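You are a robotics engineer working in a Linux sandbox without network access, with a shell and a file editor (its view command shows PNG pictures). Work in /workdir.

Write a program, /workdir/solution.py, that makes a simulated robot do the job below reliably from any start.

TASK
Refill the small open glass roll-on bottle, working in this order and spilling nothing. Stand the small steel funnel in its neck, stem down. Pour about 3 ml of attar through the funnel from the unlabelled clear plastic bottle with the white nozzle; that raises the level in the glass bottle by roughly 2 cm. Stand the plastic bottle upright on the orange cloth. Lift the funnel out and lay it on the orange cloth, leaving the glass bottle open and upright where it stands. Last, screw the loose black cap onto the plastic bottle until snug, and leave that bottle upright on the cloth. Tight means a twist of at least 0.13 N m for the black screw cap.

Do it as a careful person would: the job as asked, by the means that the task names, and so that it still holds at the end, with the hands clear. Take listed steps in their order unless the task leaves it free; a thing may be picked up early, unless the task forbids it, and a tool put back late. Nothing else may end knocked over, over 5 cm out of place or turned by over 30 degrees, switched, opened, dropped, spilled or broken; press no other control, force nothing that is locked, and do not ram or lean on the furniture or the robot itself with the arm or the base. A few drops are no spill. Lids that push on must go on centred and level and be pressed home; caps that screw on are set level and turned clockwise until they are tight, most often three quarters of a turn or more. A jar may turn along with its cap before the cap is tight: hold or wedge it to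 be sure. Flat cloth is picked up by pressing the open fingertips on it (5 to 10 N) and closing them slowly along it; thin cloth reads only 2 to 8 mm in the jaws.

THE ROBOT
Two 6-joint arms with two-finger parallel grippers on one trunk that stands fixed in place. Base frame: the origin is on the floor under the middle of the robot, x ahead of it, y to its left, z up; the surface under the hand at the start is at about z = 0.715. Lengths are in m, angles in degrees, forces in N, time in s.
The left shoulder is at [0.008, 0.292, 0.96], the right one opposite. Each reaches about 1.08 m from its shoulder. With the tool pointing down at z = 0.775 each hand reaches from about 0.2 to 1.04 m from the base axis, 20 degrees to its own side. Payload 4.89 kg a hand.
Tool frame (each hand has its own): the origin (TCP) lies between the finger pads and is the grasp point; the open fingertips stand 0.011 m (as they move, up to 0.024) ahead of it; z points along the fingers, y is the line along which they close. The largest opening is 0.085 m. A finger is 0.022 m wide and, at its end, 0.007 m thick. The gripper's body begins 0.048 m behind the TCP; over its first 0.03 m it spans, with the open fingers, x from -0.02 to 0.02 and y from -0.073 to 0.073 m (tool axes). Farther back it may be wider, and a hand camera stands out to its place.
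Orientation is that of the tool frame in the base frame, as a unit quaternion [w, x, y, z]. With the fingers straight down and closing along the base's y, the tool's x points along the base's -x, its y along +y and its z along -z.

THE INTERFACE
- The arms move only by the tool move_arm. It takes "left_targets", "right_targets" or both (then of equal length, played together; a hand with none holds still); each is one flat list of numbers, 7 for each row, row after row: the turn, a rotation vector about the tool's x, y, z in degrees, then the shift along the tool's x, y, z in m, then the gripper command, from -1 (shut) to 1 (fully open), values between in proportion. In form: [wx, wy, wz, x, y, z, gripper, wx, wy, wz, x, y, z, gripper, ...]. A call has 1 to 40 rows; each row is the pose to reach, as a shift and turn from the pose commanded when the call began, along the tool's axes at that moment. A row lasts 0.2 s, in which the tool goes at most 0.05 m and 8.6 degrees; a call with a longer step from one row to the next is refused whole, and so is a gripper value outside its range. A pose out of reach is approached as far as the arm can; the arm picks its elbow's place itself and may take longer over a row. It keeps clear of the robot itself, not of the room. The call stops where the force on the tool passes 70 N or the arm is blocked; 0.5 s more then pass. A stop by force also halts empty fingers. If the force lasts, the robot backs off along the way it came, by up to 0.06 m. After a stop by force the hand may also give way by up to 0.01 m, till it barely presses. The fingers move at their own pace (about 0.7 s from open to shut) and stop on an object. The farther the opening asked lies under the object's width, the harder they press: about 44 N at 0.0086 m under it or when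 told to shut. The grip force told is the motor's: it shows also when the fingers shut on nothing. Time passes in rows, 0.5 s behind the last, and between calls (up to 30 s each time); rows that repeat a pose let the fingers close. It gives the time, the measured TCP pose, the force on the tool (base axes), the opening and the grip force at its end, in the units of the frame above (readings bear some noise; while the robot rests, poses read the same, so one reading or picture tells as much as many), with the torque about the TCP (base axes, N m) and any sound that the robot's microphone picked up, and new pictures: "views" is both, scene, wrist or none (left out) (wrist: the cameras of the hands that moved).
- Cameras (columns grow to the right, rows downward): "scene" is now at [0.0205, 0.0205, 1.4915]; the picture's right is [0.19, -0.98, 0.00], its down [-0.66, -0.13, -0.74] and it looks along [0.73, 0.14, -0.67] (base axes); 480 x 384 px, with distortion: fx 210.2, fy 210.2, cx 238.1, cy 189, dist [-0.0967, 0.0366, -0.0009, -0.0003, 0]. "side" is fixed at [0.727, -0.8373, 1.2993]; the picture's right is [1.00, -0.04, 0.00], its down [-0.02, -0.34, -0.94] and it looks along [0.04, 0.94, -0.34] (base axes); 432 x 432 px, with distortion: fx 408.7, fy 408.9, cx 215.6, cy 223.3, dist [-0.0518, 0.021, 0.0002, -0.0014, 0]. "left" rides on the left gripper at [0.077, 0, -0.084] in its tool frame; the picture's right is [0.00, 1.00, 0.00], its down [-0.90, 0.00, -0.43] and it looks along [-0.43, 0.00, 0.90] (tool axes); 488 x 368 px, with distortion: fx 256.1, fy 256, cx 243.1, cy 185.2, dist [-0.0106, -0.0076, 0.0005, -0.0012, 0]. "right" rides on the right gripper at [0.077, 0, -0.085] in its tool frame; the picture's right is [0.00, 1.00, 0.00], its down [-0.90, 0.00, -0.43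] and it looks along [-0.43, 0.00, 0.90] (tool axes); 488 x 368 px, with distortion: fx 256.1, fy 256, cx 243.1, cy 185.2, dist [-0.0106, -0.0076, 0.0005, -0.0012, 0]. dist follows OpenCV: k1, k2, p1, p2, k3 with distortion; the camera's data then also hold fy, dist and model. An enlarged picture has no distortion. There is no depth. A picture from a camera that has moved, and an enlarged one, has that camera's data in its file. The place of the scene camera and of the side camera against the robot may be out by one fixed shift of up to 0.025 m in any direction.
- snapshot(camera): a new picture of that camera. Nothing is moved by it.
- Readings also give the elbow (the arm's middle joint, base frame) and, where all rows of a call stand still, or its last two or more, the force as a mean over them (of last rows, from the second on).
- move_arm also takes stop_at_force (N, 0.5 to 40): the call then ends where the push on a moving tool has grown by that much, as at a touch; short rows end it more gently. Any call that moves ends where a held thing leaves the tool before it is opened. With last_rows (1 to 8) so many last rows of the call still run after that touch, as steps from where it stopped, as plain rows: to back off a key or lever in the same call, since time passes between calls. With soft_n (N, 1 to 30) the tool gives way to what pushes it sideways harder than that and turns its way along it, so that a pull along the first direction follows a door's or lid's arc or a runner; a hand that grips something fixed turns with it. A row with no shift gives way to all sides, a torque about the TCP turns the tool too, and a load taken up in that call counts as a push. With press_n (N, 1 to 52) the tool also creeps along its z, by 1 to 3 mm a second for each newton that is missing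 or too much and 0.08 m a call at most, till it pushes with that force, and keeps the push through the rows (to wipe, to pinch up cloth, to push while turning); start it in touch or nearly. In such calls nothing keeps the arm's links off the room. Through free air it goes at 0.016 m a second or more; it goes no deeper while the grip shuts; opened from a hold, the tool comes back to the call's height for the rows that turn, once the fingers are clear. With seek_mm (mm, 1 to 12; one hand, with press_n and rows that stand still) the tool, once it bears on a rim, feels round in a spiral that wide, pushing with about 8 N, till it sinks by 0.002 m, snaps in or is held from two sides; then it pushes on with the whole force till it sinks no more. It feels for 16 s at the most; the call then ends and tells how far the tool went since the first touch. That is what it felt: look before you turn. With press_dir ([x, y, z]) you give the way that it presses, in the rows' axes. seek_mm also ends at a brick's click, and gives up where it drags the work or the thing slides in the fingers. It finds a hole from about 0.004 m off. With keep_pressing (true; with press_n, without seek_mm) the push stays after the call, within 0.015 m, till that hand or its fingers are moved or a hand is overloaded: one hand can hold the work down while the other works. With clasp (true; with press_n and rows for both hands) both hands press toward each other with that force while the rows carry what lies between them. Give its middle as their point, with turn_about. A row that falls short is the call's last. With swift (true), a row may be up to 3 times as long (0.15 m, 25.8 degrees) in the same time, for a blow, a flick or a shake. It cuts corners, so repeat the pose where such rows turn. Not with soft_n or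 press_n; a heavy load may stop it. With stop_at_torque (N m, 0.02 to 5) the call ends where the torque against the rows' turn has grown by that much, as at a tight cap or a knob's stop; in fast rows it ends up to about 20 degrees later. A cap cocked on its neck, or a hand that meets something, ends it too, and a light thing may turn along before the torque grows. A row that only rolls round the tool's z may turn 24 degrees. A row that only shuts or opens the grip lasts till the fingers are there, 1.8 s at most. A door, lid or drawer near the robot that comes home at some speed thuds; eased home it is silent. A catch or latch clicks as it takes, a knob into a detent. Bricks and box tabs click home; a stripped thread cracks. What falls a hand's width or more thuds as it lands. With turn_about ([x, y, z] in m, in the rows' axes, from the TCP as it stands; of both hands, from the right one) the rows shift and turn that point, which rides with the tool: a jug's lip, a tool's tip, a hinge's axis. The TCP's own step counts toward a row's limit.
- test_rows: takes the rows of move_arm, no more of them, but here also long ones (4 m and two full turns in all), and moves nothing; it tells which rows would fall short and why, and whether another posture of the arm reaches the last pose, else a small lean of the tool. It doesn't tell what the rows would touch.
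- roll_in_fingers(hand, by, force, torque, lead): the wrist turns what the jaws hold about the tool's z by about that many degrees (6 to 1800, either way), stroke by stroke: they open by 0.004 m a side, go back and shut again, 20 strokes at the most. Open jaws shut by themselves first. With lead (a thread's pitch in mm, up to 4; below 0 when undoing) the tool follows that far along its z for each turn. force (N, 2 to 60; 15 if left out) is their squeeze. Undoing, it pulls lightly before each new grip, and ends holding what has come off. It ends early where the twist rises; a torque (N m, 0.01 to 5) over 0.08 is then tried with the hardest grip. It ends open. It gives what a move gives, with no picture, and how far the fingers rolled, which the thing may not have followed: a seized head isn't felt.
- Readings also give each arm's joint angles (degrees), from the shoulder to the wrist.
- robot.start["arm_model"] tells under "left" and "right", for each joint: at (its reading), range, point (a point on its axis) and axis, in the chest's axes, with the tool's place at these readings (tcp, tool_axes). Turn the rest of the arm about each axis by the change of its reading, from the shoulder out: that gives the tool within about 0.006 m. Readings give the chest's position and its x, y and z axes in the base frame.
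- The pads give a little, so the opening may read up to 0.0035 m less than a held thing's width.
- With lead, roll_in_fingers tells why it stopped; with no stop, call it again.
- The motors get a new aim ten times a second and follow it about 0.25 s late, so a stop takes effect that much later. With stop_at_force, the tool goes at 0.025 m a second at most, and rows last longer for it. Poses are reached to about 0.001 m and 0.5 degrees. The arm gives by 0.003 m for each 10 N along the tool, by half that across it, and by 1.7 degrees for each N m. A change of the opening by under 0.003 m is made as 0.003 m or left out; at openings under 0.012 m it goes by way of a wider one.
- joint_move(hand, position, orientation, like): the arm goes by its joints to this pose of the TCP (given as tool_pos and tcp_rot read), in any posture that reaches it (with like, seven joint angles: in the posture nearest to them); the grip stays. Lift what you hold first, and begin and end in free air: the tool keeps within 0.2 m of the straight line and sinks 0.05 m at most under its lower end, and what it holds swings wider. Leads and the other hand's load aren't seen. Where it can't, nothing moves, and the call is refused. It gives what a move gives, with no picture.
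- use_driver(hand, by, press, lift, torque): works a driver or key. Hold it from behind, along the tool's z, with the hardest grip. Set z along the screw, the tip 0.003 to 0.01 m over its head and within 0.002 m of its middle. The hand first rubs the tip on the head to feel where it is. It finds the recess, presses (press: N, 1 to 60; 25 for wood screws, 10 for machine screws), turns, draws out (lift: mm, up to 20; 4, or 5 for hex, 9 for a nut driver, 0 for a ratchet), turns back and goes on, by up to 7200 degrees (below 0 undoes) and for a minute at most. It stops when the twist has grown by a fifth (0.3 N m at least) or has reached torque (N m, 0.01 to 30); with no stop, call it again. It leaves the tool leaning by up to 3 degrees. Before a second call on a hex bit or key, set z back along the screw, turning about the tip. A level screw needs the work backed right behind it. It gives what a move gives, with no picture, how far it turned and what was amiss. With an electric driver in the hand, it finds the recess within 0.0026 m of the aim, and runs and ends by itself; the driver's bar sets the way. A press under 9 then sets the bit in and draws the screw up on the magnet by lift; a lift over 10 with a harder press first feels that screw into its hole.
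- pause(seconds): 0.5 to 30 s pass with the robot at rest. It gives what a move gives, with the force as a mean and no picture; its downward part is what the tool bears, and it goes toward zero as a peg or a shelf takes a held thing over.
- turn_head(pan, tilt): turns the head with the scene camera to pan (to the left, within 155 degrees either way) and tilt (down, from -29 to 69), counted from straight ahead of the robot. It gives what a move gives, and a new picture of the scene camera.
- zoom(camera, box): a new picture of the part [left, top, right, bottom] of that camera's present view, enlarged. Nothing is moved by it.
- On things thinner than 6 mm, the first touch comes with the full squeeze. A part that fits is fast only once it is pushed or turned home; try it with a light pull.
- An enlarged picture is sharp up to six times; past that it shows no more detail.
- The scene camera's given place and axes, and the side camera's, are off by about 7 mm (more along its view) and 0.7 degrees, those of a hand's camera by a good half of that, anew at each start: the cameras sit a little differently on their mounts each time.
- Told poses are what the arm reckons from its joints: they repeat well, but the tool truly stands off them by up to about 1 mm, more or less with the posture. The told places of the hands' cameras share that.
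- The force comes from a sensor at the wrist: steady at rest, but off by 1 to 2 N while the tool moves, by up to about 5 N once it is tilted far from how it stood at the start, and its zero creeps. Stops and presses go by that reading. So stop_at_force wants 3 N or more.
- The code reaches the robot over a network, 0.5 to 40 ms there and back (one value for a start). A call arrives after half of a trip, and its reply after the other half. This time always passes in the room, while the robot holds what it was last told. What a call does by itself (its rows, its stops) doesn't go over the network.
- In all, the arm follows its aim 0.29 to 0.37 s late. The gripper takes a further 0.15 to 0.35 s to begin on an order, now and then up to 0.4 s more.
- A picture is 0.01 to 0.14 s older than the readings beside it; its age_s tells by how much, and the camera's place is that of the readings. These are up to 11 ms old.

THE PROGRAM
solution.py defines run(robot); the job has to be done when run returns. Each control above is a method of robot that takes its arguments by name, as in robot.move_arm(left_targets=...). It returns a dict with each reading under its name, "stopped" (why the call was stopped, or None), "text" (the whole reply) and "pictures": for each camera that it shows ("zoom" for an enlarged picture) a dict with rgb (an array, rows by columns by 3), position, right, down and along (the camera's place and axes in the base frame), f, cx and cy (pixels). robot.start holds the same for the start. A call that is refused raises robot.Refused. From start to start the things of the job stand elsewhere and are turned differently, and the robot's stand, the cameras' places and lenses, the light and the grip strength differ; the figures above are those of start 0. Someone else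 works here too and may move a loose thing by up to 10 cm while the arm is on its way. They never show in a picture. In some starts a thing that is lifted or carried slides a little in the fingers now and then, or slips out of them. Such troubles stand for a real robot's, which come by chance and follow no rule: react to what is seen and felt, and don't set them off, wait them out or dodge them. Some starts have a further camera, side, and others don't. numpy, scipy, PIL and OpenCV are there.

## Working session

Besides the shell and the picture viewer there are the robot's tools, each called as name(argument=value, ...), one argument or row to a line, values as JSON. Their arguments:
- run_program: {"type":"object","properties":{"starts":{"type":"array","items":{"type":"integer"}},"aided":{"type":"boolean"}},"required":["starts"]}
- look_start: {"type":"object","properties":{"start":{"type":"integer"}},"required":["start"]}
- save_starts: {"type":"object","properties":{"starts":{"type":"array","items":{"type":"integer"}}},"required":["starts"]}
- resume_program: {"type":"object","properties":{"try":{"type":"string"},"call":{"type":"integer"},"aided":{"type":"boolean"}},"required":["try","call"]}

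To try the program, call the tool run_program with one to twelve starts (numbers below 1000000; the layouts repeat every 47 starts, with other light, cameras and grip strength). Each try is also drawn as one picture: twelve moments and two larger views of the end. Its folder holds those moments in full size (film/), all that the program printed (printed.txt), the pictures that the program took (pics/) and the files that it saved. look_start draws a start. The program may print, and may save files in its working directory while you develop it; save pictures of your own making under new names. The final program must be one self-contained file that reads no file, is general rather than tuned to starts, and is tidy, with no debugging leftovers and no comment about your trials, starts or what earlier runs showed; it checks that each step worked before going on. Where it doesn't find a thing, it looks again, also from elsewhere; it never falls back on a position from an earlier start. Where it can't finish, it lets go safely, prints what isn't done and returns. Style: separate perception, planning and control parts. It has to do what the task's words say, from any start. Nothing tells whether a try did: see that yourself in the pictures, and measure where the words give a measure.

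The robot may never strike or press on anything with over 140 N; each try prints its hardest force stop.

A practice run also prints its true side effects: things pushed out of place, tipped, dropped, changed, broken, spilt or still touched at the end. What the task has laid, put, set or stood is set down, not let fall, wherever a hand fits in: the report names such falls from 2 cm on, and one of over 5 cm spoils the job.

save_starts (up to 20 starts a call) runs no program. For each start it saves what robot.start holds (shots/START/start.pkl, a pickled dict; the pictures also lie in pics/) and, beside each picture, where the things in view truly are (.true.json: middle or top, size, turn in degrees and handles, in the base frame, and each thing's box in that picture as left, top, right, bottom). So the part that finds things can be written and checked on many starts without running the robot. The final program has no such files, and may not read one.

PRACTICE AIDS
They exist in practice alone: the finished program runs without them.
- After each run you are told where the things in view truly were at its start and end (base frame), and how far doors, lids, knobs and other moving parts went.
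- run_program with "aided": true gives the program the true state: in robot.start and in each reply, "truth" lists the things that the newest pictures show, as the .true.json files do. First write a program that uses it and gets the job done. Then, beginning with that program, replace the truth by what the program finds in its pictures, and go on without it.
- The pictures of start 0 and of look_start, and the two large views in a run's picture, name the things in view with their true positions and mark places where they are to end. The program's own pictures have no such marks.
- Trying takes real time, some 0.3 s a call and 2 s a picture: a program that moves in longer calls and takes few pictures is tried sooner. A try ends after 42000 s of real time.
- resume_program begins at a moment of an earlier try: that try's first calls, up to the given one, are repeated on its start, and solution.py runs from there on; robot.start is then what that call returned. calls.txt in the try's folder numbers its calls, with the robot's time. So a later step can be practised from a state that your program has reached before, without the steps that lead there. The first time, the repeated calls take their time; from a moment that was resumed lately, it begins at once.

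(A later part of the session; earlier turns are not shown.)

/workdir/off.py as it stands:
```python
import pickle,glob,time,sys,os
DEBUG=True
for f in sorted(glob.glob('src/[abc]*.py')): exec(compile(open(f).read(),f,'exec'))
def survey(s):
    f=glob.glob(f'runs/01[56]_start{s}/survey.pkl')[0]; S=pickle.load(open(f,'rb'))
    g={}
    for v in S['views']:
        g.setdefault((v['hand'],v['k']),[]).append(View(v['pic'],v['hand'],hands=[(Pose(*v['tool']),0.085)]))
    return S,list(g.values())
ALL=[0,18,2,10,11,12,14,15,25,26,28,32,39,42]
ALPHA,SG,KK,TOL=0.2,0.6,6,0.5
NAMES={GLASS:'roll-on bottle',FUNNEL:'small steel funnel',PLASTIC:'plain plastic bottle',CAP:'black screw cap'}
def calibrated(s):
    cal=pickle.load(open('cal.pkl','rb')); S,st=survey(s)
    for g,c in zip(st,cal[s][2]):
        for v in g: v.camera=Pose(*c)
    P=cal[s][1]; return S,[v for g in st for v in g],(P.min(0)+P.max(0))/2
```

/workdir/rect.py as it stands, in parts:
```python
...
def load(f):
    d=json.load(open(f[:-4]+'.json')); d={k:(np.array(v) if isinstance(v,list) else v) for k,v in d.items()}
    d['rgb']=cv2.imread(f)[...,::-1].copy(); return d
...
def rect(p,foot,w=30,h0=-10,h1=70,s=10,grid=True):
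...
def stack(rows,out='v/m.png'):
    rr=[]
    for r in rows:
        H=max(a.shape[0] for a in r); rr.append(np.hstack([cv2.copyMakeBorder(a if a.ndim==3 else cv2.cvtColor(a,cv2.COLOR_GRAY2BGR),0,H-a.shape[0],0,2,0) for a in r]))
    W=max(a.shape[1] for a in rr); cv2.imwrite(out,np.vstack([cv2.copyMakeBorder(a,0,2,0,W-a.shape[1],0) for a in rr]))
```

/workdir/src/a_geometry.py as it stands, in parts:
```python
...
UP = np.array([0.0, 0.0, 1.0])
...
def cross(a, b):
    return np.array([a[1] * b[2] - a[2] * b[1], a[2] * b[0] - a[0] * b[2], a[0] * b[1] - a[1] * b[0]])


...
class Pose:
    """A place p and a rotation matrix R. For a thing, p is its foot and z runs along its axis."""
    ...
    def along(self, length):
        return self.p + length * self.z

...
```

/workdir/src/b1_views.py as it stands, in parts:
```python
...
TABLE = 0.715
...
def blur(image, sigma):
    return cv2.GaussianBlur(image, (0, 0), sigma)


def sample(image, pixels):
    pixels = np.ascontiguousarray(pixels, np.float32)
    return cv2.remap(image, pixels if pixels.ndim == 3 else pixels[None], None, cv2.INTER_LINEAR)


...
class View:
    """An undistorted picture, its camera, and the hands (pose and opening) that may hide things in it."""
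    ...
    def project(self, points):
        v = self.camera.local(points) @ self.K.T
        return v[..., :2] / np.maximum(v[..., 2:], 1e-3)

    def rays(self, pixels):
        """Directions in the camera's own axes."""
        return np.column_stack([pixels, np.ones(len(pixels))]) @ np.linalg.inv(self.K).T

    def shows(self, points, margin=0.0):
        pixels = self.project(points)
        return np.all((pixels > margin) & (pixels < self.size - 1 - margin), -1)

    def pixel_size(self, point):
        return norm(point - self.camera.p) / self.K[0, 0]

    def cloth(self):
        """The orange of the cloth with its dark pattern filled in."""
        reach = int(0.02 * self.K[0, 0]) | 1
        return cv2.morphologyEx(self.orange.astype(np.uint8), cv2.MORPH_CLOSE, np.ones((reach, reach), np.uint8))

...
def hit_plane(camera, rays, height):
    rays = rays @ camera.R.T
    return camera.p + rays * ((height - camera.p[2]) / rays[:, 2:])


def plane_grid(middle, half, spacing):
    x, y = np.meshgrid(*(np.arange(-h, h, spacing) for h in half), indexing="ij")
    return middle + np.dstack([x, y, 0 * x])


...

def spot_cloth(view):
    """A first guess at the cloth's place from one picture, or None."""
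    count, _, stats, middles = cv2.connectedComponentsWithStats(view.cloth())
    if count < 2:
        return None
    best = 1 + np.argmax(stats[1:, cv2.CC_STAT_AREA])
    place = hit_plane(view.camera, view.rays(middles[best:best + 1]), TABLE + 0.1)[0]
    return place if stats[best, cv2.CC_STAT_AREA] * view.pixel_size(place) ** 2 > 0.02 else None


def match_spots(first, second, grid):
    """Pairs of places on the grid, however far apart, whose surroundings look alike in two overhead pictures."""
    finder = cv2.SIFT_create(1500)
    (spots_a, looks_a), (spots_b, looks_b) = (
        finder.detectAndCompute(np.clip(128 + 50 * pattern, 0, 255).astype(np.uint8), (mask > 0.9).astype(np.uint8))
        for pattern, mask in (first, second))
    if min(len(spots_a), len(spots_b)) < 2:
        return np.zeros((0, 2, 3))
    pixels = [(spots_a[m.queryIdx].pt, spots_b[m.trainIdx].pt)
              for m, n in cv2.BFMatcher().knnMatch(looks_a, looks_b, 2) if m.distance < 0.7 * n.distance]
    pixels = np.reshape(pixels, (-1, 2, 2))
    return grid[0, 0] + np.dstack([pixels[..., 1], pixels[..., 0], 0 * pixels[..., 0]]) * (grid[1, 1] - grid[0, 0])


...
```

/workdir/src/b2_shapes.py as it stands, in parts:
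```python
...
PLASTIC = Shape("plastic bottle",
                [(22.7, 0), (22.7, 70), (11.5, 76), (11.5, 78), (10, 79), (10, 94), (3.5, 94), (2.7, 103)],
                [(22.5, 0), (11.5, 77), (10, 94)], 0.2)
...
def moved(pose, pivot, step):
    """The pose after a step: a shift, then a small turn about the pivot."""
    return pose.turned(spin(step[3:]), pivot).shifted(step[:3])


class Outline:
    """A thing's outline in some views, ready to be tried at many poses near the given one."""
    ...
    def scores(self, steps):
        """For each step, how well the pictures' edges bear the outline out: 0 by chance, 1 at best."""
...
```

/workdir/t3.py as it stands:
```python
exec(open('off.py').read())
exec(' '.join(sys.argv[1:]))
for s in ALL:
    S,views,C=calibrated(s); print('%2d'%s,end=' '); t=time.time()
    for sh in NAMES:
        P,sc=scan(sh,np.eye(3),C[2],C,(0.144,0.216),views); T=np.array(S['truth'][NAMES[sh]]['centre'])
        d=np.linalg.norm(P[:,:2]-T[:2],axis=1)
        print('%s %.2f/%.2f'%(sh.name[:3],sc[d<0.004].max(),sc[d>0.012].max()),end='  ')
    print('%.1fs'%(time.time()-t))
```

```bash
cd /workdir && cat >> src/b2_shapes.py <<'E'


def freedoms(shape, pose, shifts, turns=(), about=None):
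    """Steps of one standard deviation: shifts in m, and turns in degrees about a point (the foot if left out)."""
    arm = pose.along(shape.height / 2) - (pose.p if about is None else about)
    return np.array([np.append(v, np.zeros(3)) for v in shifts]
                    + [np.append(cross(w, arm), w) for w in np.radians(turns)])


def fit(shape, pose, views, free, others=(), finest=0.0003):
    """The pose, within the freedoms, that the pictures bear out best, and its score."""
    random = np.random.default_rng(0)
    pivot, sizes = pose.along(shape.height / 2), np.array([1, 1, 1] + [shape.height / 3] * 3)
    mean, spread = np.zeros(len(free)), np.eye(len(free))
    tolerance = 0.003
    for count in [1500] * 2 + [400] * 10:
        reach = np.sqrt(np.diag(free.T @ spread @ free)) * sizes
        tolerance = max(finest, min(0.85 * tolerance, 0.4 * np.sort(reach)[-2]))
        outline = Outline(shape, moved(pose, pivot, mean @ free), views, tolerance, others)
        tries = random.multivariate_normal(np.zeros(len(free)), spread, count)
        tries[0] = 0
        merit = outline.scores(tries @ free) - 0.002 * ((mean + tries) ** 2).sum(1)
        best = tries[np.argsort(-merit)[:24]]
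        weights = 0.88 ** np.arange(24)
        shift = weights @ best / weights.sum()
        spread = 0.15 * spread + 1.2 * np.cov(best.T, aweights=weights)
        mean = mean + shift
    pose = moved(pose, pivot, mean @ free)
    return pose, support(shape, pose, views, others)


def support(shape, pose, views, others=()):
    return Outline(shape, pose, views, 0.0007, others).scores(np.zeros((1, 6)))[0]
E
cat > t4.py <<'E'
exec(open('off.py').read())
exec(' '.join(sys.argv[1:]))
E={sh:[] for sh in NAMES}
for s in ALL:
    S,views,C=calibrated(s); print('%2d'%s,end=' '); t=time.time()
    for sh in NAMES:
        T=S['truth'][NAMES[sh]]
        if T['tilt']>10: continue
        p=Pose([T['centre'][0]+0.002,T['centre'][1]-0.002,C[2]])
        q,sc=fit(sh,p,views,freedoms(sh,p,np.diag([0.003,0.003,0.001]),[(2,0,0),(0,2,0)]))
        e=(q.along({PLASTIC:0.046}.get(sh,sh.height/2))-T['centre'])*1000; E[sh].append(np.append(e[:2],(q.p[2]-C[2])*1000))
        print('%s %.2f %4.1f %4.1f %4.1f t%.1f/%d |'%(sh.name[:3],sc,*E[sh][-1],q.tilt,T['tilt']),end=' ')
    print('%.1fs'%(time.time()-t))
for sh in E: print(sh.name,np.mean(E[sh],0).round(2),np.std(E[sh],0).round(2))
E
python t4.py
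```

```text
 0 gla 0.43 -1.8 -1.1  0.5 t0.8/0 | fun 0.69  0.3 -0.9  0.9 t1.9/0 | pla 0.51 -0.6  1.4  1.4 t0.4/0 | cap 0.68 -1.8  1.8 -0.0 t0.1/0 | 2.9s
18 gla 0.38 -0.4 -1.0  0.2 t0.2/0 | pla 0.45  0.3 -1.9  0.1 t0.4/0 | cap 0.63 -0.0 -1.6 -0.3 t0.4/0 | 1.5s
 2 gla 0.40 -1.7  1.6  0.9 t0.8/0 | fun 0.60  1.8  0.2  0.4 t1.0/0 | pla 0.46 -1.6  2.7  1.6 t0.4/0 | cap 0.63 -1.2  2.1 -0.0 t0.1/0 | 2.0s
10 gla 0.43  0.9 -0.6  0.1 t0.2/0 | fun 0.68  1.1  1.7  0.4 t1.6/0 | pla 0.44  0.7 -1.2 -0.4 t1.3/1 | cap 0.59  0.2 -0.1 -0.2 t0.6/0 | 1.6s
11 gla 0.45 -1.3 -0.6  0.7 t0.2/0 | fun 0.65 -0.0 -2.2  0.2 t1.1/0 | pla 0.43 -0.6  0.7  0.6 t2.1/2 | cap 0.70 -0.9 -0.3 -0.2 t0.5/0 | 1.6s
12 gla 0.38 -0.3 -0.5  0.2 t0.3/0 | fun 0.71 -0.4  1.1 -1.3 t2.1/1 | pla 0.44  0.3 -0.8  0.1 t0.7/0 | cap 0.64 -0.2 -0.7 -0.3 t0.3/0 | 1.9s
14 gla 0.42 -2.0 -0.5  1.3 t0.6/0 | fun 0.70 -2.1  0.5  1.2 t0.8/0 | pla 0.47 -0.9  1.7  1.6 t0.4/0 | cap 0.67 -1.6  1.0 -0.0 t0.5/0 | 2.1s
15 gla 0.30  0.0 -0.1  0.3 t0.1/0 | fun 0.73  0.2  0.4  0.8 t2.3/0 | pla 0.42  0.1  0.1  0.1 t4.0/4 | cap 0.65 -0.1  0.4 -0.3 t0.6/0 | 1.9s
25 gla 0.44  0.2 -1.1 -0.0 t2.5/3 | fun 0.70 -0.0 -0.5  0.1 t0.5/0 | pla 0.45 -0.4 -1.5 -0.1 t0.7/0 | cap 0.61 -0.6 -0.9 -0.2 t0.2/0 | 2.4s
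26 gla 0.45 -0.4 -0.6 -0.0 t0.2/0 | fun 0.55 -1.0 -1.3 -0.6 t0.3/0 | pla 0.46 -0.4 -1.5 -0.2 t0.7/0 | cap 0.63 -1.1 -0.8 -0.0 t0.9/0 | 2.3s
28 gla 0.44 -0.9 -0.9  0.5 t0.1/0 | fun 0.64 -0.6 -1.2  0.0 t0.7/0 | pla 0.47 -0.5  0.1  0.3 t1.4/2 | cap 0.63 -1.0 -1.1 -0.2 t0.7/0 | 2.2s
32 gla 0.39 -1.9 -1.4  1.3 t0.8/0 | fun 0.60  1.8 -4.6  0.4 t1.2/1 | pla 0.48 -0.8  0.9  1.4 t0.3/0 | cap 0.67 -0.9  0.2 -0.1 t0.1/0 | 2.2s
39 gla 0.39 -1.3  0.5  0.0 t0.5/0 | fun 0.72 -0.2 -0.5  0.5 t1.7/0 | pla 0.45 -1.2  1.5 -0.0 t2.8/3 | cap 0.68 -1.7 -0.1 -0.2 t0.5/0 | 1.9s
42 gla 0.42  0.1  1.3  0.1 t0.2/0 | fun 0.64 -0.1  0.9 -0.4 t1.1/0 | pla 0.49  0.2  1.0  0.3 t0.3/0 | cap 0.64  0.1  1.7 -0.4 t0.5/0 | 2.2s
glass bottle [-0.77 -0.36  0.44] [0.88 0.86 0.43]
funnel [ 0.05 -0.49  0.21] [1.03 1.59 0.63]
plastic bottle [-0.38  0.24  0.48] [0.62 1.37 0.67]
cap [-0.76  0.12 -0.18] [0.67 1.13 0.12]
```

```bash
cd /workdir
python -c "
import pickle,numpy as np
d=pickle.load(open('shots/5/start.pkl','rb')); print(d['arm_model']['left']['range'],d['arm_model']['right']['range'], d['left_joint angles'])
"; cat e4.py; ls runs/009_start7/pics | head -50 | tr '\n' ' '; grep -h -i -m3 "test_rows" runs/*/calls.txt | head -3; grep -h -i "short\|reach" runs/006_start7/printed.txt runs/005_start3/printed.txt | head -5 | cut -c1-400
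```

```text
[[-170.0, 170.0], [-95.0, 112.0], [0.0, 0.0], [2.0, 164.0], [-66.0, 273.0], [-170.0, 170.0], [-175.0, 175.0]] [[-170.0, 170.0], [-95.0, 112.0], [0.0, 0.0], [2.0, 164.0], [-66.0, 273.0], [-170.0, 170.0], [-175.0, 175.0]] [-8.1, -5.9, 0.0, 88.5, 82.7, 90.0, -8.1]
def gcmd(w): return w / 0.0425 - 1
def run(robot):
    d = Dev(robot); pass
    g = np.array([0.805, 0.044, 0.845]); b = np.array([0.911, 0.144, 0.845])
    RB = tool_axes(-15, 80, 180)
    B = Pose(b + [0, 0, 0.042] - RB[:, 2] * 0.005, RB)
    d.grip['left'] = gcmd(0.040)
    tip = B.local(b + [0, 0, 0.103])
    def pour(a, above):
        Q = turn(heading(-15), a) @ RB
        return Pose(g + [0, 0, 0.088 + above] - Q @ tip, Q)
    d.cmd['left'] = pour(110, 0.012)
    pr = d.snap('right'); pl = d.snap('left')
    for a in (110, 112, 114, 118, 100):
        r = d.go('left', pour(a, 0.012), hold=1)
        for k in range(3):
            d.zoom_at('right', pr, g + [0, 0, 0.035], 4)
            if k == 1: d.zoom_at('left', pl, g + [0, 0, 0.09], 3)
            print(a, robot.pause(seconds=1)['time'])
073_zoom.json 073_zoom.png 074_right.json 074_right.png 075_left.json 075_left.png 077_zoom.json 077_zoom.png 079_zoom.json 079_zoom.png 080_zoom.json 080_zoom.png 082_zoom.json 082_zoom.png 086_zoom.json 086_zoom.png 088_zoom.json 088_zoom.png 089_zoom.json 089_zoom.png 091_zoom.json 091_zoom.png 095_zoom.json 095_zoom.png 097_zoom.json 097_zoom.png 098_zoom.json 098_zoom.png 100_zoom.json 100_zoom.png 104_zoom.json 104_zoom.png 106_zoom.json 106_zoom.png 107_zoom.json 107_zoom.png 109_zoom.json 109_zoom.png 113_zoom.json 113_zoom.png 115_zoom.json 115_zoom.png 116_zoom.json 116_zoom.png 118_zoom.json 118_zoom.png 
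```

```bash
cd /workdir && python - <<'E'
import rect as R_,numpy as np
fs=['077','088','091','097','100','106','109','118']
r=[R_.rect(R_.load(f'runs/009_start7/pics/{f}_zoom.png'),[0.805,0.044,0.845],w=14,h0=-5,h1=70,s=6) for f in fs]
p=R_.load('runs/009_start7/pics/077_zoom.png'); print(p['position'],p['f'])
R_.stack([r])
E
```

```text
[ 0.6896 -0.1741  0.9599] 1022.3
```

View /workdir/v/m.png

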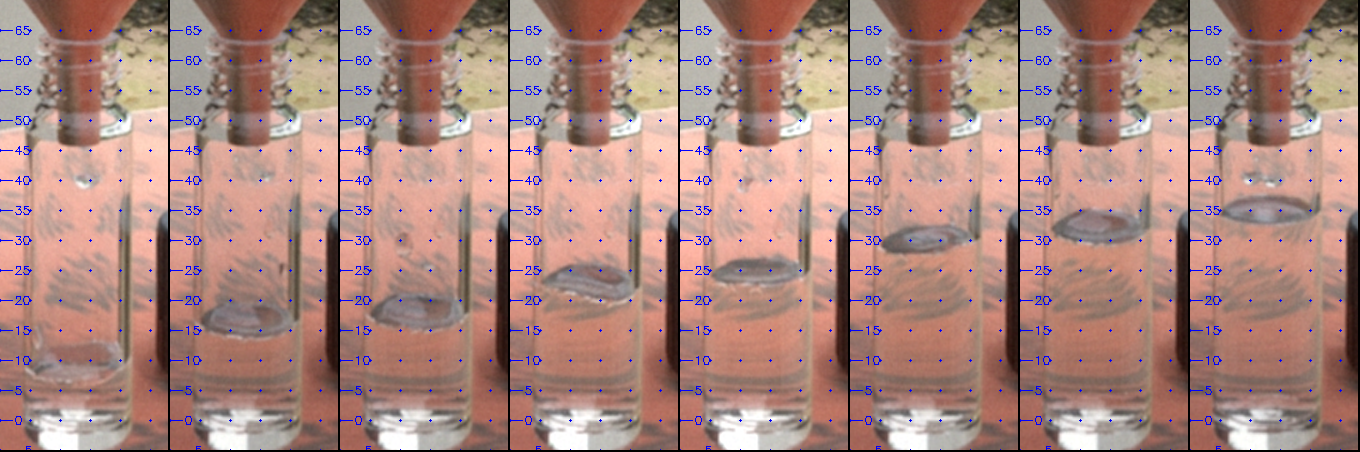

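```bash
cd /workdir && grep -n "jump" e3.py e5.py | cut -c1-260; cat > t5.py <<'E'
exec(open('off.py').read())
import json
E=[]
for s in range(50):
    d=pickle.load(open(f'shots/{s}/start.pkl','rb')); p=dict(d['pictures']['scene'])
    K=np.array([[p['f'],0,p['cx']],[0,p['fy'],p['cy']],[0,0,1]]); p['rgb']=cv2.undistort(p['rgb'],K,p['dist'])
    C=[t for f in glob.glob(f'shots/{s}/pics/*.true.json') for t in json.load(open(f))['things'] if t['name']=='orange cloth'][0]['top']
    g=spot_cloth(View(p,'scene'))
    E.append((g-C)*1000 if g is not None else [np.nan]*3)
E=np.array(E); print(np.isnan(E[:,0]).sum(),np.nanmean(E,0),np.nanmin(E,0),np.nanmax(E,0))
# litter map
ims=[]
for s in (0,18,26,12):
    S,views,C=calibrated(s); grid=plane_grid(C+0.006*UP,(0.14,0.21),0.002)
    tot=0;cnt=0
    for v in views:
        pale=v.rgb[...,2]-0.2*v.rgb[...,0]; pale=blur(pale,1.5)/np.median(v.rgb[...,0][v.orange])
        tot=tot+sample((pale>np.median(pale[v.orange])+0.15).astype(np.float32),v.project(grid)); cnt=cnt+v.shows(grid)
    ims.append(cv2.resize((255*tot/np.maximum(cnt,2)).clip(0,255).astype(np.uint8),None,fx=1.6,fy=1.6))
cv2.imwrite('v/m.png',np.hstack(ims))
E
python t5.py
```

```text
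e3.py:42:    d.jump('left', pre, A['left'].solve(pre, True)[0])
e5.py:17:    d.jump('left', pre, A['left'].solve(pre, True)[0])
0 [-7.28675421e+01  5.11070731e-02 -3.00000000e+01] [-114.4440935   -25.48798465  -30.        ] [-37.2543024   26.67510591 -30.        ]
```

View /workdir/v/m.png

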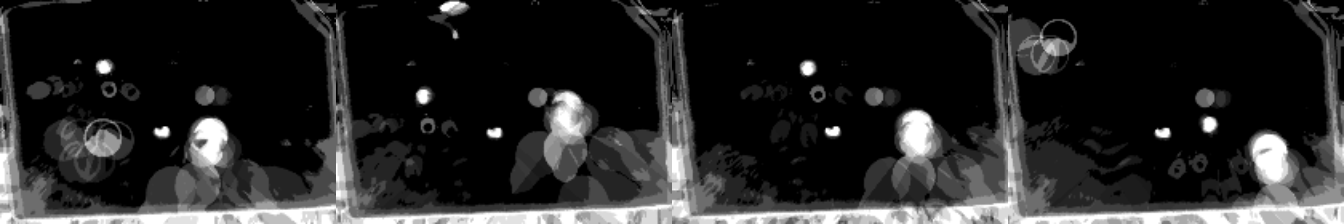

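```bash
cd /workdir && sed -n 36,44p e3.py | cut -c1-220; python - <<'E'
s=open('src/b1_views.py').read()
a=s.index('def spot_cloth'); b=s.index('def match_spots')
s=s[:a]+'''def spot_cloth(view):
    """A first guess at the middle of the cloth's top, which lies above its hanging front in the picture."""
    count, labels, stats, _ = cv2.connectedComponentsWithStats(view.cloth())
    if count < 2:
        return None
    rows, columns = np.nonzero(labels == 1 + np.argmax(stats[1:, cv2.CC_STAT_AREA]))
    place = hit_plane(view.camera, view.rays([[np.median(columns), np.quantile(rows, 0.25)]]), TABLE + 0.12)[0]
    return place if len(rows) * view.pixel_size(place) ** 2 > 0.02 and place[0] > 0 else None


'''+s[b:]
open('src/b1_views.py','w').write(s)
E
python t5.py; head -c 600 runs/010_start40/calls.txt
```

```text
    d.zoom_at('right', pr, g + [0, 0, 0.05], 3)
    # bottle
    RB = tool_axes(-15, 80, 180)
    B = Pose(b + [0, 0, 0.042] - RB[:, 2] * 0.005, RB)
    pre = B.shifted(-RB[:, 2] * 0.08 + [0, 0, 0.15])
    d.go('left', d.cmd['left'].shifted([0, 0.05, 0.15]))
    d.jump('left', pre, A['left'].solve(pre, True)[0])
    d.go('left', B.shifted(-RB[:, 2] * 0.08))
    d.go('left', B, step=0.015)
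0 [ -6.75291484  -2.06485609 -10.        ] [-60.62824765 -32.43767954 -10.        ] [ 34.77387827  25.01080498 -10.        ]
1 3.9 s move_arm
2 6.2 s move_arm
3 9.2 s move_arm
4 11.7 s move_arm
5 13.3 s move_arm
6 17.0 s joint_move
7 19.2 s move_arm
8 21.3 s move_arm
9 23.7 s move_arm
10 25.0 s move_arm
11 26.9 s move_arm
12 28.7 s move_arm
13 30.6 s move_arm
14 32.0 s move_arm
15 32.1 s snapshot
16 32.1 s snapshot
17 32.1 s zoom
18 32.1 s zoom
19 34.2 s move_arm
20 34.3 s zoom
21 34.3 s snapshot
22 34.3 s snapshot
23 36.5 s move_arm
24 36.5 s zoom
25 38.0 s move_arm
26 40.7 s move_arm
27 43.3 s move_arm
28 45.7 s move_arm
29 45.7 s zoom
30 46.8 s pause
31 46.8 s zoom
```

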